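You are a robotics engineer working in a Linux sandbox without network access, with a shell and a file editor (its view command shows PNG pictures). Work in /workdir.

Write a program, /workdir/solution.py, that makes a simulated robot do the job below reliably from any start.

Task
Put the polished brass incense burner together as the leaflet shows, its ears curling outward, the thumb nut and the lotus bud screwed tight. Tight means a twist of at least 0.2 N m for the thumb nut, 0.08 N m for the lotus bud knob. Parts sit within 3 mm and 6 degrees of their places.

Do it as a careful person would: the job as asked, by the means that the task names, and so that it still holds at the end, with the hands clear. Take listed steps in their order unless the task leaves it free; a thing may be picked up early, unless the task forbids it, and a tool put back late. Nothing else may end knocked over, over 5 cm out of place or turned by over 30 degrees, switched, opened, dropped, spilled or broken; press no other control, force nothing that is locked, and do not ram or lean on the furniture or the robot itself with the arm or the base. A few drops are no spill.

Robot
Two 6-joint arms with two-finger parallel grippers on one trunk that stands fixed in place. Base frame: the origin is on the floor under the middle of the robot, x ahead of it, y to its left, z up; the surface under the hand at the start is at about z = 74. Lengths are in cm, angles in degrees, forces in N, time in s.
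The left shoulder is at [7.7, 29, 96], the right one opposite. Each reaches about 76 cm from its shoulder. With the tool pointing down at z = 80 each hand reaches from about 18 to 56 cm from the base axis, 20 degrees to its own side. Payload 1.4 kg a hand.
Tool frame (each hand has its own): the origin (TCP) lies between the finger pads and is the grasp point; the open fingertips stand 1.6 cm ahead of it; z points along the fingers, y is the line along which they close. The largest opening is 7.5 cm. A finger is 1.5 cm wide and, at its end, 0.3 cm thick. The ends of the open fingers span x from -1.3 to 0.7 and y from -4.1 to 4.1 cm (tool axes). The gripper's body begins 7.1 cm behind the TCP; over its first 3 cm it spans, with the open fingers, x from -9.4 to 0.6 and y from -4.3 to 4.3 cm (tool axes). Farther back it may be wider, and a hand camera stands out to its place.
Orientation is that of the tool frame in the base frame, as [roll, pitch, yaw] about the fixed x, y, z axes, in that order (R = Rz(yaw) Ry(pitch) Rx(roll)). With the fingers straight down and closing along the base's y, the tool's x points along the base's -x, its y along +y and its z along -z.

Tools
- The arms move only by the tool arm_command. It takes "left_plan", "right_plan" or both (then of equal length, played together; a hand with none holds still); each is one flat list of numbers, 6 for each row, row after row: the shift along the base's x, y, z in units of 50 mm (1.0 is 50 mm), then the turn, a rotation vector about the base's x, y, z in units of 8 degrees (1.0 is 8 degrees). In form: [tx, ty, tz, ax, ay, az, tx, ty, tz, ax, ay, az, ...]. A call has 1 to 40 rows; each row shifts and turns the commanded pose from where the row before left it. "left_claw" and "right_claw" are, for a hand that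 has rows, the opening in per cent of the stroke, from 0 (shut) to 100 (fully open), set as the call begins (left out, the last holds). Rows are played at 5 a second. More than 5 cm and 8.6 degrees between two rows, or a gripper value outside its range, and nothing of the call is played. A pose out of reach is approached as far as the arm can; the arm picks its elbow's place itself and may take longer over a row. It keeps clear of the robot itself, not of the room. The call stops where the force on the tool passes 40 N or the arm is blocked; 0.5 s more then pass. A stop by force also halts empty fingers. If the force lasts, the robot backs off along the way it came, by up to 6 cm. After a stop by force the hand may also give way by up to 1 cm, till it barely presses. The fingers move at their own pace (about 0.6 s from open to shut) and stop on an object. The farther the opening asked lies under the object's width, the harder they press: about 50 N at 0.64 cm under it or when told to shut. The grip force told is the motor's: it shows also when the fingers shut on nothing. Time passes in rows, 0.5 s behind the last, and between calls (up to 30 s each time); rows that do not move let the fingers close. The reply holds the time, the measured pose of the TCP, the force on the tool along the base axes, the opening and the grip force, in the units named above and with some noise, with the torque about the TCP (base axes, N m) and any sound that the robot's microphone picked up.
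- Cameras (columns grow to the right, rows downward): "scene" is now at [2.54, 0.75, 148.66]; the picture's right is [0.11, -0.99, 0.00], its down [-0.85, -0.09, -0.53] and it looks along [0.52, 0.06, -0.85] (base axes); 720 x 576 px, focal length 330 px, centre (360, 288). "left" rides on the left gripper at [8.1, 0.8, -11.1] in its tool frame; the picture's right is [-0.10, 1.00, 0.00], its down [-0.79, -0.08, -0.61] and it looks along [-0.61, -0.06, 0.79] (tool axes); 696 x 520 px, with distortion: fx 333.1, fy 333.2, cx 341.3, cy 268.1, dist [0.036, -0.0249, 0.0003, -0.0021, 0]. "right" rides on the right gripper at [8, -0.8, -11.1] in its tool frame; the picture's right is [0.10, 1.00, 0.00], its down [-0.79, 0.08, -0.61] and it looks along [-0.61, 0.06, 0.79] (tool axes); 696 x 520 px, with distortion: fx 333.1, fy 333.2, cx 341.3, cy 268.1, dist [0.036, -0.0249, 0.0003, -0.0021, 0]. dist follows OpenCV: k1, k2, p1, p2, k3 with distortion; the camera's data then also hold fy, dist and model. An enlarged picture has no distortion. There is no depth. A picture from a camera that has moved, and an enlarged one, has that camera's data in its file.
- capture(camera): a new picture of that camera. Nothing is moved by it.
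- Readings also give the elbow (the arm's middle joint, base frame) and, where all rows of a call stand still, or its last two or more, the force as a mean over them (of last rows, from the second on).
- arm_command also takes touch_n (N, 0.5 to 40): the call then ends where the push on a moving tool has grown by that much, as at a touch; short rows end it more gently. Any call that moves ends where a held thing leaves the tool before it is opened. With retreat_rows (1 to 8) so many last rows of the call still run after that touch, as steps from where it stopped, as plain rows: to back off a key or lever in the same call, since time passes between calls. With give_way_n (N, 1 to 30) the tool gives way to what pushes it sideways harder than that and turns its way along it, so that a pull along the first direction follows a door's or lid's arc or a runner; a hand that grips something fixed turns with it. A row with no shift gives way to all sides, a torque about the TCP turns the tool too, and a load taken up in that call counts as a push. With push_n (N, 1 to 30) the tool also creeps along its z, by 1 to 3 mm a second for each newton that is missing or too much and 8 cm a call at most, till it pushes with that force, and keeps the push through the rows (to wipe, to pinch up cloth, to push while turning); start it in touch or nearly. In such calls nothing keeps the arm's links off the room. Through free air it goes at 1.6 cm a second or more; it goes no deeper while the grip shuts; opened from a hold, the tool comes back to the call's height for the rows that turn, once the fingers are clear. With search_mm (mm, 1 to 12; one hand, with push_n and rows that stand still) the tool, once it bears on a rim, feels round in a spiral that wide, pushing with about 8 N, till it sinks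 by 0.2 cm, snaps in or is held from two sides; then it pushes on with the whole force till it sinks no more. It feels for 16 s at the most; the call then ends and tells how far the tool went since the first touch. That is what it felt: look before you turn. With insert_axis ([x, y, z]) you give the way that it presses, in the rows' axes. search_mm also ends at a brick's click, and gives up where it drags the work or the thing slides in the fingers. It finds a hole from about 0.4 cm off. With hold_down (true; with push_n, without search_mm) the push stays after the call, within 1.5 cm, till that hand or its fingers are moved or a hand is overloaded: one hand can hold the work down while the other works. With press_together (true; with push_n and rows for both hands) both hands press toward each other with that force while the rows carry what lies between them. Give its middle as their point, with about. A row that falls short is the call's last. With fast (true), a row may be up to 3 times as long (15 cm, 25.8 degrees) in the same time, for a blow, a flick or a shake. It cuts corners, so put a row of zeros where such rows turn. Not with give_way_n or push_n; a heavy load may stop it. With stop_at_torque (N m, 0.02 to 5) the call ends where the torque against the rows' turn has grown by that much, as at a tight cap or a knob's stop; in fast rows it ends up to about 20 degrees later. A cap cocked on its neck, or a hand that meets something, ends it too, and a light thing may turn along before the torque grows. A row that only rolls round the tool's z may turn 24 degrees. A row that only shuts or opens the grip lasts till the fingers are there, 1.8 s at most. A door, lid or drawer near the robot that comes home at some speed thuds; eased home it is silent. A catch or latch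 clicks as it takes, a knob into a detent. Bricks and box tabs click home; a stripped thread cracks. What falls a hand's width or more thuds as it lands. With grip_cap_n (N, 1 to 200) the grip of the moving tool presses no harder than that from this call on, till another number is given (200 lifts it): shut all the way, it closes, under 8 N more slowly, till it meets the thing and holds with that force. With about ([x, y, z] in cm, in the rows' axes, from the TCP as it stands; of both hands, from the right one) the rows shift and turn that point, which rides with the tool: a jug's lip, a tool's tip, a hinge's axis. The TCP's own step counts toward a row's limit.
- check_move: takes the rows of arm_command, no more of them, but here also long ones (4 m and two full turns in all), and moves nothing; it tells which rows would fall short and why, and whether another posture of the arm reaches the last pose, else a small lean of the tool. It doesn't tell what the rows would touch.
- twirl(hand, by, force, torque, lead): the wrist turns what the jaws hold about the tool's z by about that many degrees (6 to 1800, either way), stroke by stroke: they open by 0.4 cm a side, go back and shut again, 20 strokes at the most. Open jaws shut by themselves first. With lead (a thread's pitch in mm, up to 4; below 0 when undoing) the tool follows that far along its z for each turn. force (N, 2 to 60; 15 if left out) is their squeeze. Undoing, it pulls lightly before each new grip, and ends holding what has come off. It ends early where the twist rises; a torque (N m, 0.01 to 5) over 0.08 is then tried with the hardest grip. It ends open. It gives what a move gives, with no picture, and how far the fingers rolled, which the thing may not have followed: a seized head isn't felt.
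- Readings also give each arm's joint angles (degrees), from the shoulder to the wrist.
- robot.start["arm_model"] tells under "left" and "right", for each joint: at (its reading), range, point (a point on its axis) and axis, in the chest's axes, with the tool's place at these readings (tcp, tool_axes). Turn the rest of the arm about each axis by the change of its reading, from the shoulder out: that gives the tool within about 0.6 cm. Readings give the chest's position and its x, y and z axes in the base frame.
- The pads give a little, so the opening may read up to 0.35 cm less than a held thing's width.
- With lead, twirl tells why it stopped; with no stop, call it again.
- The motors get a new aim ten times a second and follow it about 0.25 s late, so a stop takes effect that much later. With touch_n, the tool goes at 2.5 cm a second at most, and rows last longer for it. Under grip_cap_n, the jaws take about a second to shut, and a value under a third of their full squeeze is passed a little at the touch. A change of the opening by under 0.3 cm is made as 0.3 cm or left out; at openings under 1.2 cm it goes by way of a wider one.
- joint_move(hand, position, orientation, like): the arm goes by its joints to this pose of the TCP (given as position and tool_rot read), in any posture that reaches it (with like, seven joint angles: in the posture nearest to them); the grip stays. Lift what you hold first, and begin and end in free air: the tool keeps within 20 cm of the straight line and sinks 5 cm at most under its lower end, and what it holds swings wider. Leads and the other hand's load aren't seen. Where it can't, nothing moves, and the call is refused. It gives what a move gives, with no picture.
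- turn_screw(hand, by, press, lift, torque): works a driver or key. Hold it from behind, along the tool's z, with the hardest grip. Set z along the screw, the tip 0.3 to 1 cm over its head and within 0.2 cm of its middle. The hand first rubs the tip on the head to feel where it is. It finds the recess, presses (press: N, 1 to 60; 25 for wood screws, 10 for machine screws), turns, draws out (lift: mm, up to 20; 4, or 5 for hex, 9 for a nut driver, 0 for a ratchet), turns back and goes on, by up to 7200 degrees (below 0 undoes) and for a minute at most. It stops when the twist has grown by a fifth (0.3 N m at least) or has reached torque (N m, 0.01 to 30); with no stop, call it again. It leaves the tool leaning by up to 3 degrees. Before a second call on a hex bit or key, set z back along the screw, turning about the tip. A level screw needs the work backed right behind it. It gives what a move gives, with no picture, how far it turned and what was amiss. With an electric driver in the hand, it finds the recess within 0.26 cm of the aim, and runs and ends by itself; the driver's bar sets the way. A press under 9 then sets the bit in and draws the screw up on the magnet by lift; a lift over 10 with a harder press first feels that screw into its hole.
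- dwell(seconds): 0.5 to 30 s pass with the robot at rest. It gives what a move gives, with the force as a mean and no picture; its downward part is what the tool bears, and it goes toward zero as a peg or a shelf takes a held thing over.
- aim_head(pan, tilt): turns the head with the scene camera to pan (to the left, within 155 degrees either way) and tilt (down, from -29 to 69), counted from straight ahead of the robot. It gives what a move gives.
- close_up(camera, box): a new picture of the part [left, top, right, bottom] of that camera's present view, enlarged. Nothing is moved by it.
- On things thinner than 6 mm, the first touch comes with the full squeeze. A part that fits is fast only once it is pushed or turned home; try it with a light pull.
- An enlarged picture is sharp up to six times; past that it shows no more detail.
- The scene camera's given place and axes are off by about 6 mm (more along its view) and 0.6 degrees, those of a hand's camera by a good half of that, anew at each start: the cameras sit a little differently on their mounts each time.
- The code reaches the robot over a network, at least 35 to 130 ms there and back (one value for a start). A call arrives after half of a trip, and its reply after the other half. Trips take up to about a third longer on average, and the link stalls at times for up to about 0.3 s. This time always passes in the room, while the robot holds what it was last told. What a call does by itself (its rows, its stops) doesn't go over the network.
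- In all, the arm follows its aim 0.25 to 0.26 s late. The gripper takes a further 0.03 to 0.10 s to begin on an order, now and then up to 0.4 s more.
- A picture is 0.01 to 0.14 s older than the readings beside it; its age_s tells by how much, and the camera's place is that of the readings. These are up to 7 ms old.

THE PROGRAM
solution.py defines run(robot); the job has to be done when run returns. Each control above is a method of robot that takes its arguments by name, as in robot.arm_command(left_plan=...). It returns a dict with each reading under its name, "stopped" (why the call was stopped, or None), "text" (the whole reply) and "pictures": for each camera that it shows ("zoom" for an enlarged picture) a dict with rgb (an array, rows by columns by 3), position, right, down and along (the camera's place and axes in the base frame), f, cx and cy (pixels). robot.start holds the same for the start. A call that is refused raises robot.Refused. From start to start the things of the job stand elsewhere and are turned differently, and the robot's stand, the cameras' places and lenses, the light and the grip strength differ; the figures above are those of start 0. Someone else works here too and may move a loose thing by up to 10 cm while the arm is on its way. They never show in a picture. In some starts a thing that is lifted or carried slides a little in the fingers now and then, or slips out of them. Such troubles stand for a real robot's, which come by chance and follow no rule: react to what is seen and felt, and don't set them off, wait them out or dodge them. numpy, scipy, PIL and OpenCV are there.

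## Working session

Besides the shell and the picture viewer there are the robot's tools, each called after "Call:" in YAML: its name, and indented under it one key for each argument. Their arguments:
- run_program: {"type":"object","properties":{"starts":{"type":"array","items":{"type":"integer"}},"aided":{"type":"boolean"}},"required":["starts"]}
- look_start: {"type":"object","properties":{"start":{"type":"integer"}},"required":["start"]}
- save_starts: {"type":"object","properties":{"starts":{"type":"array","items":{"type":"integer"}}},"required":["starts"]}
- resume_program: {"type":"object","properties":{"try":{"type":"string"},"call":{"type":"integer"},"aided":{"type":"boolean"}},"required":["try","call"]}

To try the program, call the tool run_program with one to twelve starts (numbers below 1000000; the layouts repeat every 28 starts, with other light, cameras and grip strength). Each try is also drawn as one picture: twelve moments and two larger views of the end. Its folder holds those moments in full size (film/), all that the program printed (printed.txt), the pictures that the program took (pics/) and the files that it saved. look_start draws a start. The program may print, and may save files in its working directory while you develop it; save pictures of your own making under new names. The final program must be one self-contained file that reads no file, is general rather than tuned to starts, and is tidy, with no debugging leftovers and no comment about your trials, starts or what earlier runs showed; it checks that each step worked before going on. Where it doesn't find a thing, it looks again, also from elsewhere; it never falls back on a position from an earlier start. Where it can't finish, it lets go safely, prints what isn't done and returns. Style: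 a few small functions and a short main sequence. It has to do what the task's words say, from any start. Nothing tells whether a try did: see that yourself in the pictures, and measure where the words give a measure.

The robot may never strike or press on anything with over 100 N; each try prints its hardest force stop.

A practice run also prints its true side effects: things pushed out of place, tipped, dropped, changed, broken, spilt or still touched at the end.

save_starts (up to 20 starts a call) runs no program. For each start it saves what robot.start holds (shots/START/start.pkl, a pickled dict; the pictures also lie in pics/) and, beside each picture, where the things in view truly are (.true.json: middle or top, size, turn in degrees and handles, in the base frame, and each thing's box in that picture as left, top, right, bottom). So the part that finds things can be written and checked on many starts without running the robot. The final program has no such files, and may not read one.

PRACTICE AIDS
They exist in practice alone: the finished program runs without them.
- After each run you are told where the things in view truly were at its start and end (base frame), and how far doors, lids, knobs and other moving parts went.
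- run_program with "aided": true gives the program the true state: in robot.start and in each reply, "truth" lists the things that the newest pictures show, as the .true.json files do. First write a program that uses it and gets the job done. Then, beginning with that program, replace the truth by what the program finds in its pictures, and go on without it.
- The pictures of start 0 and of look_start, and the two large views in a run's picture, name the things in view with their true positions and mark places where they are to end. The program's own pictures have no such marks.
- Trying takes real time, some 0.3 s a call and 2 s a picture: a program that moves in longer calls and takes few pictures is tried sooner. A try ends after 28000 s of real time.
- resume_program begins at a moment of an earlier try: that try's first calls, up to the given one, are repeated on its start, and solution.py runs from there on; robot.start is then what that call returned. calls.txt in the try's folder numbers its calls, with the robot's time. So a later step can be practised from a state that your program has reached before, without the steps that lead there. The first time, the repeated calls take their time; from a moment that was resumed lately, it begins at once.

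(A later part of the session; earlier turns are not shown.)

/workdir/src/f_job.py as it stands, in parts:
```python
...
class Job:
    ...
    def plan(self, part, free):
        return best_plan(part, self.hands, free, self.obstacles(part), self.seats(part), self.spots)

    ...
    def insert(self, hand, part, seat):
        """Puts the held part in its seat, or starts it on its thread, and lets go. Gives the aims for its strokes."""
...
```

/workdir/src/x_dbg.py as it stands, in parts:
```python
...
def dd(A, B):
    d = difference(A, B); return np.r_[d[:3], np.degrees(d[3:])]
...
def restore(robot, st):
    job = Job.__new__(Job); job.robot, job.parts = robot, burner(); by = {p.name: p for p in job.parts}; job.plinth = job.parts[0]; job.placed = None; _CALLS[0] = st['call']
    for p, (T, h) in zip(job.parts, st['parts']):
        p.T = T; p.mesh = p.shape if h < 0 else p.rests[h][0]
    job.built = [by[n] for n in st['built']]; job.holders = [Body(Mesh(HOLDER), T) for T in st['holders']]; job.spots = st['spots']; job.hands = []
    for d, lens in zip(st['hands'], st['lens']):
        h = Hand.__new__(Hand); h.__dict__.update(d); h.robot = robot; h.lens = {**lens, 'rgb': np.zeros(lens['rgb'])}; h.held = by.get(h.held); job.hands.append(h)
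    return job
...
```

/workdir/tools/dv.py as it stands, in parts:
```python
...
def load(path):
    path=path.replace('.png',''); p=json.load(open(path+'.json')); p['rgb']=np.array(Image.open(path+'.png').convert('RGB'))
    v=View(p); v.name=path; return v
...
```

```bash
cd /workdir; cat src/f_job.py
```

```text
# The job

WORK = pose([27.8, -5.3, TABLE], turn(Z, 117))  # the plinth's pose at which the hands reach every seat


def aimed(place, yaw, lean=0):
    """The tool pointing down at a place, leaning forward along the yaw."""
    return pose(place, turn(Z, yaw) @ turn(Y, -lean) @ DOWN)


def levelled(T, height):
    return pose([*T[:2, 3], height], turn(Z, np.degrees(np.arctan2(T[1, 0], T[0, 0]))))


class Job:
    def __init__(self, robot):
        self.robot, self.parts = robot, burner()
        self.hands = [Hand(robot, side) for side in ("left", "right")]
        self.plinth, self.built, self.holders, self.spots = self.parts[0], [], [], []
        self.placed = None  # the hand and the seat, once the part in work has been let go on the burner

    def other(self, hand):
        return self.hands[hand is self.hands[0]]

    def around(self, *but):
        return [body for body in self.parts + self.holders if body.T is not None and body not in but]

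    def obstacles(self, but, *points):
        return cKDTree(np.concatenate([np.zeros((1, 3)), *points, *[body.cloud() for body in self.around(but)]]))

    def on_burner(self, T):
        return bool(self.built) and T is not None and norm((T - self.plinth.T)[:2, 3]) < 9 and T[2, 3] > TABLE + 1.5

    def seats(self, part):
        """The poses that the part may end in."""
        if part is self.plinth:
            return np.array([WORK])
        taken = [p.T[:3, 3] for p in self.built if p.shape.size == part.shape.size]
        seats = [T @ part.seat for T in spun(part.base.T, ROUND if part.symmetry is ROUND else BOTH)]
        return np.array([T for T in seats if all(norm(T[:3, 3] - p) > 3 for p in taken)])

    def plan(self, part, free):
        return best_plan(part, self.hands, free, self.obstacles(part), self.seats(part), self.spots)

    # Moving through the air

    def travel(self, hand, goal):
        """Goes to the goal by the joints, in an arch high enough to clear what stands on the table."""
        other = self.other(hand)
        tree, points = self.obstacles(hand.held, apply(other.pose(), other.cloud(other.gap))), hand.cloud(hand.gap)
        t = np.linspace(0, 1, 21)
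        share = np.clip(1.3 * t - 0.15, 0, 1)[:, None]
        level = [hand.tool(q) for q in (1 - share) * hand.angles(hand.pose()) + share * hand.angles(goal)]
        enough = min(2.5, *[0.8 * hand.clearance(tree, points, T) for T in (level[0], goal)])
        paths = []
        for height in (0, 3, 6, 9, 12, 16):
            arch = [raised(T, height * min(1, 5 * s, 5 - 5 * s)) for T, s in zip(level, t)]
            arch = [hand.tool(np.clip(hand.angles(T), *LIMITS)) for T in arch[1:-1]] + [goal]
            room = min(min(hand.clearance(tree, points, T), apply(T, points)[:, 2].min() - TABLE - 0.5) for T in arch[1:-2])
            paths.append((min(enough, room) - height / 1000, arch))
        dbg('travel', hand.side, goal[:3, 3], np.degrees(hand.joints(goal)).round(), [round(float(p[0]), 1) for p in paths], level=2)  # dbg
        hand.move(max(paths, key=lambda path: path[0])[1], 2.5 if hand.held else 4)

    def park(self, hand, elsewhere=False):
        """Takes the hand out of the head's sight of the table."""
        side = np.sign(hand.base[1])
        T = aimed([16, 56 * side, 102], 68 * side) if elsewhere else aimed([26, 44 * side, 98], 30 * side)
        if norm(difference(hand.pose(), T)[:3]) > 6:
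            self.travel(hand, T)

    def lookout(self, hand):
        """The hand's pose beside the burner in which its camera looks across at it."""
        side = np.sign(hand.base[1])
        return aimed(self.plinth.T[:3, 3] + [4, 22 * side, 21], -93 * side, 45)

    def watch(self, hand):
        if norm(difference(hand.pose(), self.lookout(hand))[:3]) > 2.5:
            self.travel(hand, self.lookout(hand))
            hand.grip(7.5)

    # Seeing

    def survey(self, elsewhere=False):
        """Finds the burner, as far as it is built, and the loose parts from the head."""
        for hand in self.hands:
            self.park(hand, elsewhere)
        view = head_view(self.robot)
        mask, self.spots = brass(view), bare_spots(view)
        if self.built:
            local = [inv(self.plinth.T) @ part.T for part in self.built]
            whole = Mesh(*[apply(T, stack) for T, part in zip(local, self.built) for stack in part.shape.stacks])
            _, found = find(view, mask, [(whole, UP, ROUND)], Body(whole, self.plinth.T))
            if found is not None:
                found = min(spun(levelled(found, TABLE), BOTH), key=lambda T: norm(difference(T, self.plinth.T)))
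                dbg('burner', dd(self.plinth.T, found))  # dbg
                for T, part in zip(local, self.built):
                    part.T = found @ T
        loose = [part for part in self.parts if part not in self.built]
        for part in sorted(loose, key=lambda p: (-max(p.shape.breadth, 3), p is loose[0])):
            mesh, T = find(view, mask, part.rests, part)
            if T is not None or not self.on_burner(part.T):
                part.mesh, part.T = mesh, T
        dbg_view('survey', [view], self.around())  # dbg
        dbg('survey', len(self.spots), [(p.name[:6], None if p.T is None else p.middle().round().tolist() + [round(p.T[2, 2], 2)]) for p in self.parts if p not in self.built])  # dbg

    def look(self, hand, part, radius=3.5):
        """Finds a standing part, and with it the hand's own true pose, in the hand's picture."""
        view = hand.picture(part.cloud(), radius)
        others = [body for body in self.around(part) if norm(body.middle() - part.middle()) < 14]
        register(view, [part], others, radius)
        if part.symmetry is BOTH and settable(part, part.T):
            part.T = likeliest(view, part, spun(part.T, within(85)), [view.fingers], 0.1)[0]
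        loose = {view: doubt(1, 1, 2, 2), part: doubt(0.2, 0.2, 5 if part.base else 0.2, 5)}
        shown = fit([view], [part], loose, [view.fingers, *others], (10, 6, 4, 2.5)).share
        dbg_view('look ' + part.name, [view], [part], others)  # dbg
        dbg('look', part.name, round(shown, 2), 'jump', dd(hand.pose(), view.fingers.T), 'part', part.middle(), part.T[:3, 2], dbg_truth(self, part))  # dbg
        if shown < 0.56:
            raise Trouble(f"the {part.name} is not where it was")
        hand.learn(view)

    def observe(self, hand, part, radius):
        """Finds the part, held over the burner or standing on it, in the pictures of both hands."""
        helper, before = self.other(hand), hand.pose()
        if hand.held:
            hand.check_grip(part)
            part.T = before @ inv(hand.grasp)
        points = np.concatenate([part.cloud(), part.base.cloud()])
        own = hand.picture(points, radius)
        side = helper.picture(points if part.symmetry is ROUND else np.concatenate([points, self.plinth.cloud()]), radius)
        burner = [part.base, *[Body(body.mesh, body.T) for body in self.built if body is not part.base]]
        match = locate(own, side, part, burner, bool(hand.held), radius)
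        dbg_view('observe ' + part.name, [own, side], [part, *burner], [own.fingers])  # dbg
        dbg('observe', match.of_views, match.of_bodies[:2], 'jump', dd(before, own.fingers.T), 'slid', dd(inv(hand.grasp), inv(own.fingers.T) @ part.T) if hand.held else '')  # dbg
        if match.of_views.min() < 0.52 or match.of_bodies[0] < 0.4:
            raise Trouble(f"the {part.name} is not seen where it should be")
        hand.learn(own)
        helper.learn(side)
        if hand.held:
            hand.grasp = inv(part.T) @ hand.pose()

    # Taking and setting down

    def pick(self, part):
        """Grips the part with the hand that is better placed. Gives the plan."""
        if part.T is None:
            raise Trouble(f"the {part.name} is not in sight")
        plan = self.plan(part, self.hands)
        hand = plan.hand
        self.park(self.other(hand))
        hand.grip(opening(part))
        for _ in range(4):
            self.travel(hand, backed(plan.start @ plan.take, 5.5))
            self.look(hand, part)
            plan = self.plan(part, [hand])
            off = difference(hand.pose(), backed(plan.start @ plan.take, 5.5))
            if norm(off[:3]) < 2.5 and norm(off[3:]) < 0.25:
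                break
        else:
            raise Trouble(f"the hand doesn't come to rest over the {part.name}")
        part.T = plan.start
        hand.reach(backed(part.T @ plan.take, 2.5), 0.4)
        self.look(hand, part, 1.2)
        hand.reach(part.T @ plan.take, 0.2)
        hand.grip(0)
        dbg('grip', part.name, hand.gap, hand.reply[hand.side + '_gripper_force'], dd(part.T @ plan.take, hand.pose()))  # dbg
        hand.check_grip(part)
        if part.mesh is not part.shape:
            self.holders.append(Body(Mesh(HOLDER), part.T))
        part.mesh = part.shape
        hand.take(part, plan.grasp)
        return plan

    def lift(self, hand, height):
        hand.move(hand.line(raised(hand.pose(), height)), 1)
        dbg('lift', hand.gap, np.degrees(hand.droop - hand.empty_droop))  # dbg
        hand.check_grip(hand.held)

    def release(self, hand):
        """Lets go of a part that has come to rest, and draws back."""
        part, T = hand.held, hand.pose()
        part.T = T @ inv(hand.grasp)
        hand.unload()
        hand.move([T], gain=0)
        hand.grip(part.width + 1.2)
        hand.move(hand.line(backed(hand.pose(), 5.5)), 1.5)

    def sink(self, hand, seat, depth):
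        """Lets the held part straight down till it is depth cm over the seat, or till it catches. Gives its height."""
        above, step = hand.height(seat), np.clip(hand.held.entry / 3, 0.6, 1.2) if depth >= 0 else 1.2
        while True:
            goal = max(above - step, depth - 0.4)
            hand.move(hand.line(raised(seat, goal) @ hand.grasp), 0.25, gain=0)
            above = hand.height(seat)
            dbg('   sink', round(goal, 2), dd(seat, hand.pose() @ inv(hand.grasp)), hand.gap)  # dbg
            if above < depth + 0.1 or above > goal + 0.55 * step:
                return above

    def put_down(self, hand, goal):
        """Sets the held part down on the table."""
        part = hand.held
        self.park(self.other(hand))
        self.travel(hand, raised(goal @ hand.grasp, 3))
        self.sink(hand, goal, -3)
        self.release(hand)
        part.T = settled(part, part.T)
        self.look(hand, part, 2.5)

    def let_go(self, hand):
        """Leaves the hand empty and drawn back. What it still holds is set down on the table first."""
        part = hand.held
        if part and hand.holds(part) and part.lays:
            self.lift(hand, 2 + part.entry * self.on_burner(hand.pose() @ inv(hand.grasp)))
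            self.put_down(hand, nearest_lay_down(hand, self.obstacles(part), self.spots))
        elif part and hand.holds(part):
            self.release(hand)
        elif part or hand.gap < 7:
            if part:
                hand.unload()
            hand.grip(min(7.5, hand.gap + 1.5))
            hand.move(hand.line(backed(hand.pose(), 3)), 1.5, gain=0)

    def fetch(self, part):
        """Gets the part into a hand in a grasp that suits its seat, setting it down and gripping anew on the way if need be."""
        for _ in range(6):
            plan = self.pick(part)
            self.lift(plan.hand, 4 + part.entry * self.on_burner(part.T))
            if plan.regrips == 0:
                return plan
            self.put_down(plan.hand, plan.goal)
        raise Trouble(f"no grip on the {part.name} suits its seat")

    # Building

    def plinth_miss(self):
        """How far the plinth is from its working place, as a share of what is allowed."""
        if self.plinth.T is None:
            raise Trouble("the plinth is not in sight")
        self.plinth.T = min(spun(levelled(self.plinth.T, TABLE), BOTH), key=lambda T: norm(difference(T, WORK)))
        return norm(difference(self.plinth.T, WORK) / [2.5, 2.5, 1, 1, 1, 0.2])

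    def bring_plinth(self):
        """Slides the plinth to where both hands reach over it, bearing most of its weight."""
        for _ in range(3):
            if self.plinth_miss() < 1:
                return
            hand, start = self.pick(self.plinth).hand, self.plinth.T
            for T in 2 * [pose([WORK[0, 3], *start[1:3, 3]], start[:3, :3])] + 2 * [WORK]:
                hand.move(hand.line(T @ hand.grasp), 1.2, gain=0)
            dbg('drag', dd(T @ hand.grasp, hand.pose()))  # dbg
            self.release(hand)
            self.survey()
        raise Trouble("the plinth doesn't get to where the hands reach over it")

    def align(self, hand, seat):
        """Brings the held part just over its seat."""
        part = hand.held
        goal = raised(seat, part.entry + 0.7)
        for _ in range(4):
            hand.reach(goal @ hand.grasp, 0.15)
            self.observe(hand, part, 1.2)
            miss = difference(part.T, goal)
            dbg('   miss', miss[:3], np.degrees(miss[3:]))  # dbg
            if norm(miss[:3]) < 0.4 and norm(miss[3:]) < 0.04:
                return
        raise Trouble(f"the {part.name} doesn't stay over its place")

    def feel_in(self, hand, seat):
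        """Lets the held part down into its seat, or onto the start of its thread, rubbing it round lightly where it catches."""
        part, depth = hand.held, THREAD * (hand.held.twist > 0)
        hand.reach(raised(seat, part.entry + 0.2) @ hand.grasp, 0.15)
        above = self.sink(hand, seat, depth)
        for rubs, radius in enumerate((0.4, 0.5, 0.45, 0.55)):
            if above < depth + 0.1 * (1 + rubs) and (rubs or not part.twist):
                break
            hand.rub(raised(seat, above - 0.42) @ hand.grasp, radius)
            dbg('   rub', dd(seat, hand.pose() @ inv(hand.grasp)))  # dbg
            above = self.sink(hand, seat, depth)
        self.observe(hand, part, 0.8)
        dbg('   seated', dd(seat, part.T), dbg_truth(self, part))  # dbg
        miss = difference(seat, part.T)
        if max(above, miss[2]) > depth + 0.4 or norm(miss[:2]) > 0.55:
            raise Trouble(f"the {part.name} doesn't go in")

    def sweep(self, hand, part, seat):
        """Turns the hand over the seat to learn what keeps it on the thread's axis through a stroke.
        Gives the joint aims for an angle of the stroke, a height over the seat and a push."""
        stations, extra = (STROKE, STROKE / 2, 0), []
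        for angle in stations:
            T = raised(spun(seat, [-angle])[0], part.entry + 1.5)
            hand.move([T @ hand.grasp])
            self.observe(hand, part, 1.5)
            extra.append(hand.aim_for(T @ hand.grasp) - hand.angles(T @ hand.grasp))
        grasp, extra = hand.grasp, np.polyfit(stations, extra, 2)

        def aim(angle, height, press=0):
            T = raised(spun(seat, [-angle])[0], height) @ grasp
            return hand.angles(T) + np.polyval(extra, angle) + hand.bearing(T, apply(inv(grasp), 0 * Z), -press)
        return aim

    def stroke(self, hand, part, aim, height, degrees, twist):
        """Grips, presses and turns. Gives how far it turned before the twist stopped it."""
        press = part.press if height < THREAD / 2 else LIGHT
        hand.play([aim(0, height)] * 4, gap=0)
        hand.check_grip(part)
        hand.play([aim(0, height, share * press) for share in (0.4, 0.8, 1)])
        angles = np.linspace(0, degrees, int(degrees / 7.2) + 1)
        if hand.play([aim(angle, height, press) for angle in angles], stop_at_torque=twist):
            degrees = min(degrees - 1, degrees - np.degrees(aim(degrees, height) - hand.aim)[5])
        dbg('   stroke', round(height, 2), round(degrees), hand.reply[hand.side + '_ft_force'], hand.reply[hand.side + '_torque'], hand.gap, dbg_truth(self, part))  # dbg
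        hand.play([aim(degrees, height)] * 2)
        return degrees

    def swing_back(self, hand, part, aim, height, degrees):
        """Lets go after a stroke and turns back, over the part."""
        hand.play([aim(degrees, height + up) for up in (0, 0, 0, 0.9, 1.8)], gap=part.width + 1.2)
        hand.play([aim(angle, height + 1.8) for angle in np.linspace(degrees, 0, int(abs(degrees) / 18) + 2)], fast=True)

    def start_thread(self, hand, part, seat, aim):
        """Gives the held part its first stroke, and checks with a light pull that the thread has taken it."""
        height, heights = hand.height(seat), []
        degrees = self.stroke(hand, part, aim, height, STROKE, part.twist)
        for up in (-0.2, 0.6):
            hand.settle([aim(degrees, height + up)] * 2)
            heights.append(hand.height(seat))
        dbg('   pull', round(height, 2), np.round(heights, 2))  # dbg
        if heights[1] - heights[0] > 0.35:
            raise Trouble(f"the {part.name} doesn't take the thread")
        hand.play([aim(degrees, height)] * 2)
        self.placed, part.T = (hand, seat), raised(seat, height)
        hand.unload()
        self.swing_back(hand, part, aim, height, degrees)

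    def screw(self, hand, part, seat, aim):
        """Turns the part down its thread till its twist stops two strokes running, then gives it a firm last turn."""
        stops, height = 0, max(0, (part.T - seat)[2, 3])
        for count in range(1, 25):
            hand.settle([aim(0, height + up) for up in (1.8, 1.2, 0.6, 0)])
            degrees = self.stroke(hand, part, aim, height, *((45, 1.5 * part.twist) if stops == 2 else (STROKE, part.twist)))
            self.swing_back(hand, part, aim, height, degrees)
            height = max(0, height - PITCH * degrees / 360)
            part.T = raised(seat, height)
            if stops == 2:
                return hand.move(hand.line(backed(hand.pose(), 3.5)), 1.5)
            stops = stops + 1 if degrees < (60 if stops else STROKE) else 0
            if count % 7 == 0:
                self.observe(hand, part, 1)
                height = max(0, (part.T - seat)[2, 3])
                dbg('   height', dd(seat, part.T))  # dbg
                if height > THREAD - 0.15:
                    raise Trouble(f"the {part.name} doesn't go down its thread")
        raise Trouble(f"the {part.name} doesn't get tight")

    def confirm(self, hand, part, seat):
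        """Checks that the part, let go, sits in its seat."""
        self.observe(hand, part, 1.5)
        miss = difference(seat, part.T)
        dbg('   confirm', dd(seat, part.T), dbg_truth(self, part))  # dbg
        if norm(miss[:2]) > 0.6 or miss[2] > 0.3 or norm(miss[3:5]) > 0.12:
            raise Trouble(f"the {part.name} doesn't sit in its place")
        part.T, self.placed = seat, None

    def approach(self, hand, part, seat):
        self.travel(hand, raised(seat, part.entry + 2.5) @ hand.grasp)
        self.watch(self.other(hand))
        self.observe(hand, part, 4)

    def insert(self, hand, part, seat):
        """Puts the held part in its seat, or starts it on its thread, and lets go. Gives the aims for its strokes."""
        self.approach(hand, part, seat)
        aim = self.sweep(hand, part, seat) if part.twist else None
        self.align(hand, seat)
        self.feel_in(hand, seat)
        if part.twist:
            self.start_thread(hand, part, seat, aim)
        else:
            self.placed = hand, seat
            self.release(hand)
        return aim

    def install(self, part):
        plan = self.fetch(part)
        hand, seat = plan.hand, plan.goal
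        for tries_left in (3, 2, 1, 0):
            try:
                aim = self.insert(hand, part, seat)
                break
            except Trouble as trouble:
                dbg('AGAIN', trouble)  # dbg
                if not (tries_left and hand.held and hand.holds(part)):
                    raise trouble
                self.lift(hand, max(1, part.entry + 2 - hand.height(seat)))
        if part.twist:
            self.screw(hand, part, seat, aim)
        self.confirm(hand, part, seat)

    def resume(self, part):
        """Goes on with a part that has been let go on the burner."""
        (hand, seat), self.placed = self.placed, None
        hand.grip(opening(part))
        self.approach(hand, part, seat)
        if part.twist and (part.T - seat)[2, 3] < THREAD + 0.1:
            self.placed = hand, seat
            self.screw(hand, part, seat, self.sweep(hand, part, seat))
        self.confirm(hand, part, seat)
```

```bash
cd /workdir; cat src/g_run.py src/x_dbg.py; for f in tools/build.py tools/summ.sh tools/ins.py tools/tplan.py tools/tfind.py tools/t7.py tools/main_dev.py tools/ed.py; do echo "=== $f"; cat $f; done
```

```text
def build(job, part):
    """Puts one part in its place, with a fresh look and a new try after each step that fails. Tells whether it worked."""
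    for attempt in range(7):
        try:
            for hand in job.hands if attempt else ():
                job.let_go(hand)
            if attempt and not job.placed:
                job.survey(elsewhere=attempt % 3 == 2)
            if part is job.plinth:
                job.bring_plinth()
            elif job.placed:
                job.resume(part)
            else:
                job.install(part)
            job.built.append(part)
            checkpoint(job, part.name.replace(' ', '_'))  # dbg
            return True
        except Trouble as trouble:
            print(f"Trying again: {trouble}.")
            dbg('TROUBLE', trouble)  # dbg
    return False


def clear_hands(job):
    for hand in job.hands:
        for step in (job.let_go, job.park):
            try:
                step(hand)
            except Trouble as trouble:
                print(f"While drawing back, {trouble}.")


def run(robot):
    job = Job(robot)
    job.survey()
    for hand in job.hands:
        hand.calibrate()
    checkpoint(job, 'survey')  # dbg
    for part in job.parts:
        if not build(job, part):
            break
    clear_hands(job)
    undone = [part.name for part in job.parts if part not in job.built]
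    print("Not in place: " + ", ".join(undone) + "." if undone else "The incense burner is put together.")


import time as _time, pickle as _pickle
np.set_printoptions(suppress=True, linewidth=220, precision=2)
_N = [0]; _LOG = open('log.txt', 'w'); _T0 = _time.time(); _CALLS = [0]
def dd(A, B):
    d = difference(A, B); return np.r_[d[:3], np.degrees(d[3:])]
def dbg(*a, level=1):
    print(f'[{_CALLS[0]} {_time.time()-_T0:.0f}s]', *a, file=_LOG, flush=True) if level == 1 else print('      .', *a, file=_LOG, flush=True)
def dbg_reply(hand):
    r = hand.reply
    odd = [k for k in r if not k.startswith(('left', 'right', 'chest', 'head')) and k not in ('stopped', 'text', 'time_s', 'truth', 'pictures')]
    if odd or r['stopped']: dbg('REPLY', r['stopped'], [(k, r[k]) for k in odd])
def dbg_view(tag, views, bodies, others=()):
    ims = []
    for view in views:
        im = view.rgb.astype(np.uint8); o = [*bodies, *others] + ([view.fingers] if hasattr(view, 'fingers') else [])
        for b in bodies:
            P, D = visible(view, b, o, 400)
            if len(P) < 1: continue
            for p, _, oo, ss in zip(*nearest_edges(view, b, P, D, 2.5)):
                cv2.circle(im, tuple(np.round(p * 16).astype(int).tolist()), 14, (0, 255, 255) if abs(oo) < 1.5 and ss > .3 else (255, 0, 255), -1, cv2.LINE_AA, 4)
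        ims.append(im[::-1, ::-1] if hasattr(view, 'fingers') else im)
    _N[0] += 1; name = f"d{_N[0]:03d}_{tag.replace(' ', '_')}"
    h = min(len(i) for i in ims); cv2.imwrite(name + '.jpg', np.hstack([i[:h] for i in ims])[..., ::-1], [1, 88])
    _pickle.dump(dict(call=_CALLS[0], views=[(v.T, v.read, v.f, v.centre, v.call, (v.fingers.T, v.gap) if hasattr(v, 'fingers') else None) for v in views], bodies=[(getattr(b, 'name', None) or _NAMES.get(len(b.mesh.faces), ''), b.T) for b in bodies]), open(name + '.pkl', 'wb'))
class _Counted:
    def __init__(s, r): s._r = r
    def __getattr__(s, k):
        f = getattr(s._r, k)
        if k in ('start', 'Refused'): return f
        def g(**a):
            _CALLS[0] += 1; return f(**a)
        return g
_vi = View.__init__
def _view_init(s, p): _vi(s, p); s.call = _CALLS[0]
View.__init__ = _view_init
def checkpoint(job, name):
    st = dict(call=_CALLS[0], built=[p.name for p in job.built], parts=[(p.T, [r[0] for r in p.rests].index(p.mesh) if p.mesh is not p.shape else -1) for p in job.parts], holders=[b.T for b in job.holders], spots=job.spots,
              hands=[{k: (v.name if isinstance(v, Part) else v) for k, v in h.__dict__.items() if k not in ('robot', 'reply', 'lens')} for h in job.hands],
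              lens=[{k: (v if k != 'rgb' else v.shape) for k, v in h.lens.items()} for h in job.hands])
    _pickle.dump(st, open(f'ck_{name}.pkl', 'wb')); dbg('CHECKPOINT', name, 'call', _CALLS[0])
def restore(robot, st):
    job = Job.__new__(Job); job.robot, job.parts = robot, burner(); by = {p.name: p for p in job.parts}; job.plinth = job.parts[0]; job.placed = None; _CALLS[0] = st['call']
    for p, (T, h) in zip(job.parts, st['parts']):
        p.T = T; p.mesh = p.shape if h < 0 else p.rests[h][0]
    job.built = [by[n] for n in st['built']]; job.holders = [Body(Mesh(HOLDER), T) for T in st['holders']]; job.spots = st['spots']; job.hands = []
    for d, lens in zip(st['hands'], st['lens']):
        h = Hand.__new__(Hand); h.__dict__.update(d); h.robot = robot; h.lens = {**lens, 'rgb': np.zeros(lens['rgb'])}; h.held = by.get(h.held); job.hands.append(h)
    return job
_NAMES = {len(p.shape.faces): p.name for p in burner()}
def dbg_truth(job, part):
    if 'truth' not in job.robot.start: return ''
    t = job.robot.capture(camera='right')['truth']; f = lambda n: min([x for x in t if n in x['name']], key=lambda x: norm(x['centre'] - part.middle()), default=None)
    return [x and (x['centre'], x['tilt'], x['yaw']) for x in (f(part.name.split()[-1]), f(part.base.name))]
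=== tools/build.py
"""build.py final | dev MAIN.py [checkpoint.pkl]"""
import sys,glob,base64
src=''.join(open(f).read() for f in sorted(glob.glob('/workdir/src/[a-w]_*.py')))
if sys.argv[1]=='final':
    src=''.join(l for l in src.splitlines(True) if not l.rstrip().endswith('# dbg'))
else:
    src+=open('/workdir/src/x_dbg.py').read()
    if len(sys.argv)>3:
        import pickle; print('resume at call',pickle.load(open(sys.argv[3],'rb'))['call'])
        src+=f"import base64\nSTATE=_pickle.loads(base64.b64decode({base64.b64encode(open(sys.argv[3],'rb').read())!r}))\n"
    else: src+='STATE=None\n'
    src+=open(sys.argv[2]).read()
compile(src,'solution.py','exec'); open('/workdir/solution.py','w').write(src)
=== tools/summ.sh
# summ.sh RUN : short digest of each start's log
for d in /workdir/runs/$1_start*; do echo "== $d $(tail -1 $d/printed.txt)"; grep -E 'CHECKPOINT|TROUBLE' $d/log.txt | sed -E 's/^\[([0-9]+) [0-9]+s\] CHECKPOINT ([a-z_]+).*/\2@\1/; s/^\[([0-9]+) [0-9]+s\] TROUBLE (.{0,60}).*/<<\1 \2>>/' | tr '\n' ' '; echo; done
=== tools/ins.py
"""ins.py RUN: hops per insertion"""
import sys,glob,re
for d in sorted(glob.glob(f'/workdir/runs/{sys.argv[1]}_start*')):
    s='';on=False
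    for l in open(d+'/log.txt'):
        if ' plan ' in l: name=re.search(r'plan (\w+ ?[a-z]*)',l)[1].split()[-1]; on=False
        if ' miss ' in l:
            if not on: s+=f' | {name}:'
            on=True; s+=' m'
        if ' sink ' in l and on: s+=' '+re.findall(r'-?\d+\.\d*',l.split('[')[2])[2][:4]
        if 'TROUBLE' in l: s+=' T'; on=False
    s=re.sub(r'(stem|bowl):( m)+( -?\d\.\d*)+',lambda m:f"{m[1]}:{len(m[0].split())-1}",s)
    print(d[-7:],s)
=== tools/tplan.py
import sys; sys.path.insert(0,'/workdir/tools')
from dv import *
class R: pass
def mkjob(n,upto):
    r=R(); r.start=pickle.load(open(f'/workdir/shots/{n}/start.pkl','rb')); job=Job(r)
    for p,T in zip(job.parts,pickle.load(open(f'/workdir/cache/parts{n}.pkl','rb'))):
        p.T=T; p.mesh=p.rests[0][0]
    job.spots=[p for p in np.mgrid[26:48:5,-50:51:5,TABLE:TABLE+1].reshape(3,-1).T if (p[0]<37 or p[1]<-38) and -46<p[1]<46]
    job.plinth_miss()
    if upto: job.parts[0].T=WORK; job.built=[job.parts[0]]
    for p in job.parts[1:upto]:
        if p.mesh is not p.shape: job.holders.append(Body(Mesh(HOLDER),p.T))
        p.T=min(job.seats(p),key=lambda T:norm(difference(T,p.T)[3:])); p.mesh=p.shape; job.built.append(p)
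    for h in job.hands:
        h.read=job.lookout(h) if upto else aimed([26,44*np.sign(h.base[1]),98],30*np.sign(h.base[1])); h.aim=h.angles(h.read)
    return job
def chain(job,p):
    for _ in range(5):
        t=time.time()
        try: plan=job.plan(p,job.hands)
        except Trouble as e: print('   ',e); return
        if time.time()-t>3: print(f'    {time.time()-t:.1f}s')
        if plan.regrips==0: return
        p.T=settled(p,plan.goal)
if __name__=='__main__':
  for k in map(int,sys.argv[1].split(',')):
    for n in (map(int,sys.argv[2].split(',')) if len(sys.argv)>2 else range(12)):
        job=mkjob(n,k); p=job.parts[k]; print(n,p.middle().round(),p.T[:3,2].round(1),end=' '); chain(job,p)
=== tools/tfind.py
"""tfind.py RUN/dNNN ... : reruns the head finder on a survey"""
import sys; sys.path.insert(0,'/workdir/tools')
from dv import *
def survey_view(path):
    path=glob.glob(path+'*.pkl')[0]; d=pickle.load(open(path,'rb')); run=os.path.dirname(path); T,read,f,c,call,_=d['views'][0]
    js=[(g,json.load(open(g))) for g in sorted(glob.glob(run+'/pics/*zoom.json'))]; js=[g for g,j in js if j['position'][2]>130]
    k=sorted(glob.glob(run+'/d*_survey.pkl')).index(path); ps=[]
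    for g in js[2*k:2*k+2]:
        p=json.load(open(g)); p['rgb']=np.array(Image.open(g[:-5]+'.png').convert('RGB')); ps.append(p)
    return View({**ps[0],'rgb':np.hstack([p['rgb'] for p in ps])}),dict(d['bodies'])
if __name__=='__main__':
  import builtins; ims=[]
  for a in sys.argv[2:]:
    v,b=survey_view(a); parts=burner(); n=int(sys.argv[1]); mask=brass(v); t=time.time(); print(a)
    for p in parts[:n]: p.T=b[p.name]; mask[silhouette(v,p,0.4)]=0
    builtins.dbg=lambda *a,level=1: print(a[1],end=' ')
    for p in sorted(parts[n:],key=lambda p:(-max(p.shape.breadth,3),p is parts[n])):
        p.mesh,p.T=find(v,mask,p.rests); print(p.name,None if p.T is None else (p.middle().round(),p.T[:3,2]))
    print(round(time.time()-t),'s'); ims.append(draw(v,[p for p in parts if p.T is not None]))
  mont(ims,1)
=== tools/t7.py
import sys; sys.path.insert(0,'/workdir/tools')
from tplan import *
exec(open('/workdir/src/x_dbg.py').read().split('def checkpoint')[0].split('class _Counted')[0].replace("open('log.txt', 'w')","sys.stdout"))
src=open('/workdir/src/x_dbg.py').read(); exec(src[src.index('def restore'):src.index('_NAMES = ')])
job=restore(None,pickle.load(open('runs/024_start7/ck_stem.pkl','rb'))); p=job.parts[2]; h=job.hands[0]
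print(p.T, h.error, LIMITS*57.3, h.lengths, h.hub, h.base)
starts=np.array(spun(p.T,p.symmetry)); tools=starts[:,None]@p.grasps
for back in (0,3,5.5):
    T=backed(tools,back).reshape(-1,4,4); e=h.ease(T); 
    for i in np.argsort(-e)[:3]: print(back,e[i].round(2),np.degrees(h.angles(T[i])).round(),T[i][:3,3].round(),T[i][:3,2].round(2))
print()
for skew in (-40,-30,-20,20,30,40):
    pads = [around @ pose([0, 4.5, 6.3],turn(X,skew)) @ pose(rotation=turn(Z,a)) for around in spun(pose(), HALF) for a in BOTH]
    G=np.array(grasps(pads,within(50))); m=handiness(h,p,starts,5.5,0,G); 
    i,j=np.unravel_index(m.argmax(),m.shape); T=starts[i]@G[j]; print(skew,m.max().round(2),(m>0.3).sum(),np.degrees(h.joints(T)).round(),T[:3,3].round(),T[:3,2].round(2),'lean',list(within(50))[j%21])
=== tools/main_dev.py
_run = run
def run(robot):
    robot = _Counted(robot)
    if not STATE: return _run(robot)
    job = restore(robot, STATE)
    for part in job.parts:
        if part not in job.built and not build(job, part): break
    clear_hands(job)
=== tools/ed.py
def sub(f,a,b):
    s=open('/workdir/src/'+f).read(); assert s.count(a)==1,(f,a,s.count(a)); open('/workdir/src/'+f,'w').write(s.replace(a,b))
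def between(f,a,b,new):
    s=open('/workdir/src/'+f).read(); i=s.index(a); j=s.index(b,i) if b else len(s); open('/workdir/src/'+f,'w').write(s[:i]+new+s[j:])
```

```bash
cd /workdir; export OMP_NUM_THREADS=1; cat tools/dv.py; timeout 550 python3 tools/tplan.py 2 2>&1 | tail -40
```

```text
import json,pickle,glob,os,sys,time
from PIL import Image
for _f in sorted(glob.glob('/workdir/src/[a-w]_*.py')):
    exec(compile(open(_f).read(),_f,'exec'))
np.set_printoptions(suppress=True,linewidth=200,precision=2)
def readpose(r,s): return pose(r[s+'_position'],Rot.from_euler('xyz',r[s+'_tool_rot'],degrees=True).as_matrix())
def dd(A,B):
    d=difference(A,B); return np.r_[d[:3],np.degrees(d[3:])]
def load(path):
    path=path.replace('.png',''); p=json.load(open(path+'.json')); p['rgb']=np.array(Image.open(path+'.png').convert('RGB'))
    v=View(p); v.name=path; return v
def draw(view,bodies,blockers=(),sc=1,flip=False):
    im=cv2.resize(view.rgb.astype(np.uint8),None,fx=sc,fy=sc,interpolation=cv2.INTER_CUBIC)
    for b in bodies:
        P,D=visible(view,b,[*bodies,*blockers],500)[:2]
        if len(P)<1: continue
        uv,n,o,s=nearest_edges(view,b,P,D,2.5)
        for p,oo,ss in zip(uv,o,s):
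            cv2.circle(im,tuple(np.round(((p+.5)*sc-.5)*16).astype(int)),14,(0,255,255) if abs(oo)<1.5 and ss>.3 else (255,0,255),-1,cv2.LINE_AA,4)
    return np.ascontiguousarray(im[::-1,::-1]) if flip else im
def mont(ims,cols,out='/workdir/v/a.png',sc=1):
    h=max(i.shape[0] for i in ims);w=max(i.shape[1] for i in ims)
    M=np.zeros((h*((len(ims)+cols-1)//cols),w*cols,3),np.uint8)
    for k,i in enumerate(ims): M[k//cols*h:k//cols*h+i.shape[0],k%cols*w:k%cols*w+i.shape[1]]=i
    if sc!=1: M=cv2.resize(M,None,fx=sc,fy=sc,interpolation=cv2.INTER_AREA)
    Image.fromarray(M).save(out)
def at(x,y,z,yaw=0): return pose([x,y,z],turn(Z,yaw))
import builtins
builtins.dbg=lambda *a,level=1: print(*a)
builtins.dbg_view=lambda *a: None
class _F: pass
def dviews(path):
    """views and body poses of a dNNN pickle"""
    path=glob.glob(path+'*.pkl')[0]; d=pickle.load(open(path,'rb')); run=os.path.dirname(path); out=[]
    js=[(f,json.load(open(f))) for f in sorted(glob.glob(run+'/pics/*zoom.json'))]
    for T,read,f,c,call,fg in d['views']:
        name=min(js,key=lambda j:norm(np.array(j[1]['position'])-read[:3,3])+abs(j[1]['f']-f)+norm(np.array([j[1]['cx'],j[1]['cy']])-.5-c))[0]
        v=load(name[:-5]); v.T=T; out.append(v)
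        if fg: v.fingers=Body(Mesh(*fingers(fg[1])),fg[0]); v.gap=fg[1]
    return out,dict(d['bodies'])
0 [55. 42. 78.] [-0.  0.  1.] plan bowl [1.2, -1.0] left 0 [13 48 59 69 15 73] [-59  24  85  67  15  78] [28. -5. 80.] [0. 0. 1.]
1 [54. 45. 78.] [-0.  0.  1.] plan bowl [1.2, -1.0] left 0 [18 47 62 68 20 78] [-64  35  70  61 -14 -45] [28. -5. 80.] [0. 0. 1.]
2 [54. 31. 78.] [-0.  0.  1.] plan bowl [1.2, -1.0] left 0 [ 3 42 70 65 20 80] [-65  28  81  52  -6 -16] [28. -5. 80.] [0. 0. 1.]
3 [58. 42. 78.] [-0. -0.  1.] plan bowl [1.2, -1.0] left 0 [15 52 53 68 23 72] [-66  28  82  49 -13 -31] [28. -5. 80.] [0. 0. 1.]
4 [55. 37. 79.] [-0. -0.  1.] plan bowl [1.2, -1.0] left 0 [ 6 46 62 71 10 83] [-64  37  66  68  -3 -16] [28. -5. 80.] [0. 0. 1.]
5 [55. 30. 79.] [-0. -0.  1.] plan bowl [1.2, -1.0] left 0 [ 3 42 69 64 25 80] [-66  24  87  44  -7 -16] [28. -5. 80.] [0. 0. 1.]
6 [60. 29. 79.] [-0. -0.  1.] plan bowl [1.2, -1.0] left 0 [ 0 54 48 70 23 72] [-54  24  87  66  25  83] [28. -5. 80.] [0. 0. 1.]
7 [62. 45. 78.] [0.3 0.  0.9] plan bowl [1.12, -1.0] left 0 [15 61 37 56 20 24] [-54   8 121   8  29  27] [28. -5. 80.] [0. 0. 1.]
8 [55. 35. 78.] [-0. -0.  1.] plan bowl [1.2, -1.0] left 0 [ 1 47 63 68  3 80] [-62  25  85  70   5  91] [28. -5. 80.] [0. 0. 1.]
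9 [59. 27. 78.] [-0. -0.  1.] plan bowl [1.2, -1.0] left 0 [-2 54 48 75 20 85] [-65  26  85  50  -1  -2] [28. -5. 80.] [0. 0. 1.]
10 [55. 36. 79.] [-0. -0.  1.] plan bowl [1.2, -1.0] left 0 [ 5 46 62 71 10 86] [-64  37  65  68  -3 -16] [28. -5. 80.] [0. 0. 1.]
11 [56. 31. 79.] [-0. -0.  1.] plan bowl [1.2, -1.0] left 0 [-1 46 62 71 10 85] [-64  35  70  66   0  -1] [28. -5. 80.] [0. 0. 1.]
```

```bash
cd /workdir; export OMP_NUM_THREADS=1; cat > tools/t7.py <<'E'
import sys; sys.path.insert(0,'/workdir/tools')
from tplan import *
exec(open('/workdir/src/x_dbg.py').read().split('def checkpoint')[0].split('class _Counted')[0].replace("open('log.txt', 'w')","sys.stdout"))
src=open('/workdir/src/x_dbg.py').read(); exec(src[src.index('def restore'):src.index('_NAMES = ')])
job=restore(None,pickle.load(open('runs/024_start7/ck_stem.pkl','rb'))); p=job.parts[2]; h=job.hands[0]
print(p.T); t=time.time(); plan=job.plan(p,job.hands); print(time.time()-t, plan.merit, dd(plan.take,plan.grasp))
E
python3 tools/t7.py; (timeout 500 python3 tools/tplan.py 3,4,5 0,2,5,7,10 2>&1 | cut -c1-170) & timeout 500 python3 tools/tplan.py 1,6,7 0,2,5,7,10 2>&1 | cut -c1-170 > /tmp/o2; wait; cat /tmp/o2
```

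```text
[[ 0.91 -0.22  0.34 61.  ]
 [ 0.23  0.97  0.01 44.81]
 [-0.33  0.07  0.94 75.17]
 [ 0.    0.    0.    1.  ]]
plan bowl [0.53, -1.0] left 0 [17 79  0 80 21 28] [-53  10 115  16  30  30] [26. -5. 80.] [0. 0. 1.]
0.48128437995910645 0.532983762236229 [  0.07   0.12   0.02 -15.59   9.     0.  ]
0 [ 51. -24.  76.] [0. 0. 1.] plan thumb nut [-1.0, 0.65] right 0 [ 13  51  65  64   0 -96] [ 56  18  99  63   0 -91] [28. -5. 82.] [0. 0. 1.]
2 [ 46. -32.  76.] [ 0. -0. -1.] plan thumb nut [-1.0, -1.0, -1.0, -1.0, -1.0, -1.0, -1.0, 0.99] right 3 [  4  31 118  -6  25  28] [ 0 50 85 74  0  0] [ 32. -30.  76.] [-
    7.9s
plan thumb nut [-1.0, -1.0, -1.0, -1.0, -1.0, 1.2] right 2 [ 0 39 99 59  0  0] [ 17  29 118  41  15 -62] [ 31. -29.  75.] [-0.2 -1.   0. ]
    6.9s
plan thumb nut [-1.0, -1.0, -1.0, 1.2] right 1 [-32  36 119  39 -30  65] [-18  22 127  19 -46 -73] [ 36. -30.  74.] [0.1 0.1 1. ]
    6.7s
plan thumb nut [-1.0, 0.65] right 0 [  8  24 115  41   0 -97] [ 56  18  99  63   0 -91] [28. -5. 82.] [0. 0. 1.]
5 [ 53. -21.  76.] [ 0. -0.  1.] plan thumb nut [-1.0, 0.19, -1.0, 1.2] right 1 [10 39 93 14 -4 -4] [-12  28 121 -12   5   6] [ 46. -40.  74.] [-0.1  0.   1. ]
    8.3s
plan thumb nut [-1.0, 0.65] right 0 [ -8  43  81  56   0 -93] [ 56  18  99  63   0 -91] [28. -5. 82.] [0. 0. 1.]
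7 [ 52. -17.  76.] [0. 0. 1.] plan thumb nut [-1.0, 0.64] right 0 [  21   57   53   72    0 -108] [ 56  18  99  63   0 -91] [28. -5. 82.] [0. 0. 1.]
10 [ 52. -20.  76.] [ 0. -0.  1.] plan thumb nut [-1.0, 0.65] right 0 [ 17  54  59  67  -1 -98] [ 56  18  99  63   0 -91] [28. -5. 82.] [0. 0. 1.]
0 [ 58. -21.  78.] [ 0. -0.  1.] plan first ear [-1.0, 1.14] right 0 [ -7  67  40  58 -51   7] [  8  18 102  59 -51 -11] [ 31. -11.  83.] [0. 0. 1.]
2 [ 57. -11.  78.] [-0.  0.  1.] plan first ear [0.71, 0.22] left 0 [-31  59  69  -9  11 -57] [ -75  -11  142    9  -49 -102] [25.  1. 83.] [0. 0. 1.]
5 [ 57. -11.  78.] [0. 0. 1.] plan first ear [0.71, -1.0] left 0 [-31  61  65  -6  14 -56] [ -75  -11  142    8  -49 -102] [25.  1. 83.] [0. 0. 1.]
7 [58. -5. 78.] [0. 0. 1.] plan first ear [0.66, -1.0] left 0 [-21  71  35  35  39 -42] [-54 -19 146   2  -8 -84] [25.  1. 83.] [0. 0. 1.]
10 [ 57. -15.  78.] [ 0.  -0.1  1. ] plan first ear [-1.0, 1.2] right 0 [  0  63  49  47 -50  15] [  8  18 102  59 -51 -11] [ 31. -11.  83.] [0. 0. 1.]
0 [ 58. -12.  78.] [0. 0. 1.] plan second ear [0.71, 0.22] left 0 [-31  62  63  -5  12 -57] [ -75  -11  142    9  -49 -102] [25.  1. 83.] [0. 0. 1.]
2 [ 57. -20.  78.] [-0. -0.  1.] plan second ear [-1.0, 1.2] right 0 [ -6  65  44  56 -51   7] [  8  18 102  59 -51 -11] [ 31. -11.  83.] [0. 0. 1.]
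5 [ 57. -21.  78.] [ 0. -0.  1.] plan second ear [-1.0, 1.2] right 0 [ -7  61  54  47 -51  12] [  8  18 102  59 -51 -11] [ 31. -11.  83.] [0. 0. 1.]
7 [ 58. -15.  78.] [ 0. -0.  1.] plan second ear [-1.0, 1.2] right 0 [  0  64  48  46 -50  18] [  8  18 102  59 -51 -11] [ 31. -11.  83.] [0. 0. 1.]
10 [57. -5. 78.] [0. 0. 1.] plan second ear [0.66, -1.0] left 0 [-21  68  41  31  38 -42] [-53 -19 146   2  -8 -84] [25.  1. 83.] [0. 0. 1.]
0 [36. 35. 77.] [-0.2 -0.   1. ] plan stem [1.2, -1.0] left 0 [  7  14 122  32  10  78] [-59  40  77  55   6  33] [28. -5. 76.] [0. 0. 1.]
2 [37. 29. 77.] [-0.2 -0.   1. ] plan stem [1.2, 1.2] left 0 [ -9  15 122  33   3  87] [-60  44  70  62   3  32] [28. -5. 76.] [0. 0. 1.]
5 [36. 36. 76.] [-0. -0.  1.] plan stem [1.2, -1.0] left 0 [ 11  21 112  43  14  76] [-58  38  80  56  14  64] [28. -5. 76.] [0. 0. 1.]
7 [42. 42. 77.] [ 0. -0.  1.] plan stem [1.2, -1.0] left 0 [15 36 88 56  4 80] [-54  40  76  63  -5 -81] [28. -5. 76.] [0. 0. 1.]
10 [40. 37. 77.] [-0. -0.  1.] plan stem [1.2, -1.0] left 0 [ 15  26 104  41  18  63] [-57  33  88  42  12  34] [28. -5. 76.] [0. 0. 1.]
0 [ 43. -12.  78.] [0. 0. 1.] plan lid [1.2, 1.19] right 0 [ 21  42  75  67 -25 -98] [ 49   1 107  47   3   7] [28. -5. 86.] [0. 0. 1.]
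2 [ 47. -11.  77.] [ 0. -0.  1.] plan lid [1.2, 1.2] right 0 [ 20  50  62  71 -25 -94] [ 49   1 107  47   3   7] [28. -5. 86.] [0. 0. 1.]
5 [42. -9. 78.] [ 0. -0.  1.] plan lid [1.2, 1.2] right 0 [ 27  42  75  66 -20 -96] [ 49   5 101  54   2   7] [28. -5. 86.] [0. 0. 1.]
7 [48. -6. 77.] [ 0. -0.  1.] plan lid [1.2, 1.2] right 0 [  35   55   52   74   -1 -100] [48 24 78 79  0  6] [28. -5. 86.] [0. 0. 1.]
10 [40. -6. 77.] [-0.1 -0.   1. ] plan lid [1.2, 1.2] left 0 [-38  46  73  43  38  70] [-57   6 111  19   4   4] [28. -5. 86.] [0. 0. 1.]
0 [ 59. -33.  76.] [-1.   0.1  0.1] plan lotus bud [-1.0, -1.0, -1.0, 1.18] right 1 [-4 46 87  3  0  0] [-31  59  64  69 -30  66] [ 46. -40.  74.] [0.  0.1 1. ]
    4.4s
plan lotus bud [-1.0, 1.18] right 0 [ -8  44  80  56   0 -88] [ 56  13  87  80   0 -91] [28. -5. 91.] [0. 0. 1.]
2 [ 45. -21.  76.] [1. 0. 0.] plan lotus bud [-1.0, -1.0, -1.0, -1.0, -1.0, 1.16] right 2 [12 53 64 65  0 10] [ 26  35 101  47   2 -54] [ 36. -22.  75.] [0.2 1.  0. ]
    5.7s
plan lotus bud [-1.0, -1.0, 0.89, 0.05] left 1 [-53  62  53  32  30  38] [-19  51  85  53  36 -77] [36.  5. 74.] [-0.1 -0.1  1. ]
    5.3s
plan lotus bud [0.56, 1.19] right 0 [ 55  52  64  63   0 -95] [ 56  13  87  80   0 -91] [28. -5. 91.] [0. 0. 1.]
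5 [ 45. -21.  76.] [-0.9 -0.5  0.1] plan lotus bud [-1.0, -1.0, -1.0, 1.19] right 1 [  9  29 119  -5 -12 -15] [-11  53  82  71 -27  43] [ 36. -25.  74.] [-0.1  0.1  1. ]
    5.1s
plan lotus bud [-1.0, 1.19] right 0 [ 18  26 112  41   0 -87] [ 56  13  87  80   0 -91] [28. -5. 91.] [0. 0. 1.]
7 [ 46. -15.  76.] [0.5 0.9 0.1] plan lotus bud [-1.0, -1.0, -1.0, -1.0, -1.0, 1.16] right 2 [ 23  52  65  60  -2 -38] [ 26  35 101  47   2 -54] [ 36. -22.  75.] [0.2 1. 
    4.4s
plan lotus bud [-1.0, -1.0, 0.89, 0.05] left 1 [-53  62  53  32  30  38] [-19  51  84  53  36 -77] [36.  5. 74.] [-0.1 -0.1  1. ]
    3.9s
plan lotus bud [0.55, 1.18] right 0 [ 55  52  64  63   0 -95] [ 56  13  87  80   0 -91] [28. -5. 91.] [0. 0. 1.]
10 [ 45. -21.  76.] [-0.4 -0.9  0.1] plan lotus bud [-1.0, -1.0, -1.0, 1.19] right 1 [  3  34 108  16 -37 -55] [ 29  49  87  66  24 -47] [ 36. -25.  74.] [-0.  -0.1  1. ]
    4.2s
plan lotus bud [-1.0, 1.19] right 0 [ 18  26 113  41   0 -92] [ 56  13  87  80   0 -91] [28. -5. 91.] [0. 0. 1.]
```

```bash
cd /workdir; python3 tools/build.py dev tools/main_dev.py
```

```text
(no output)
```

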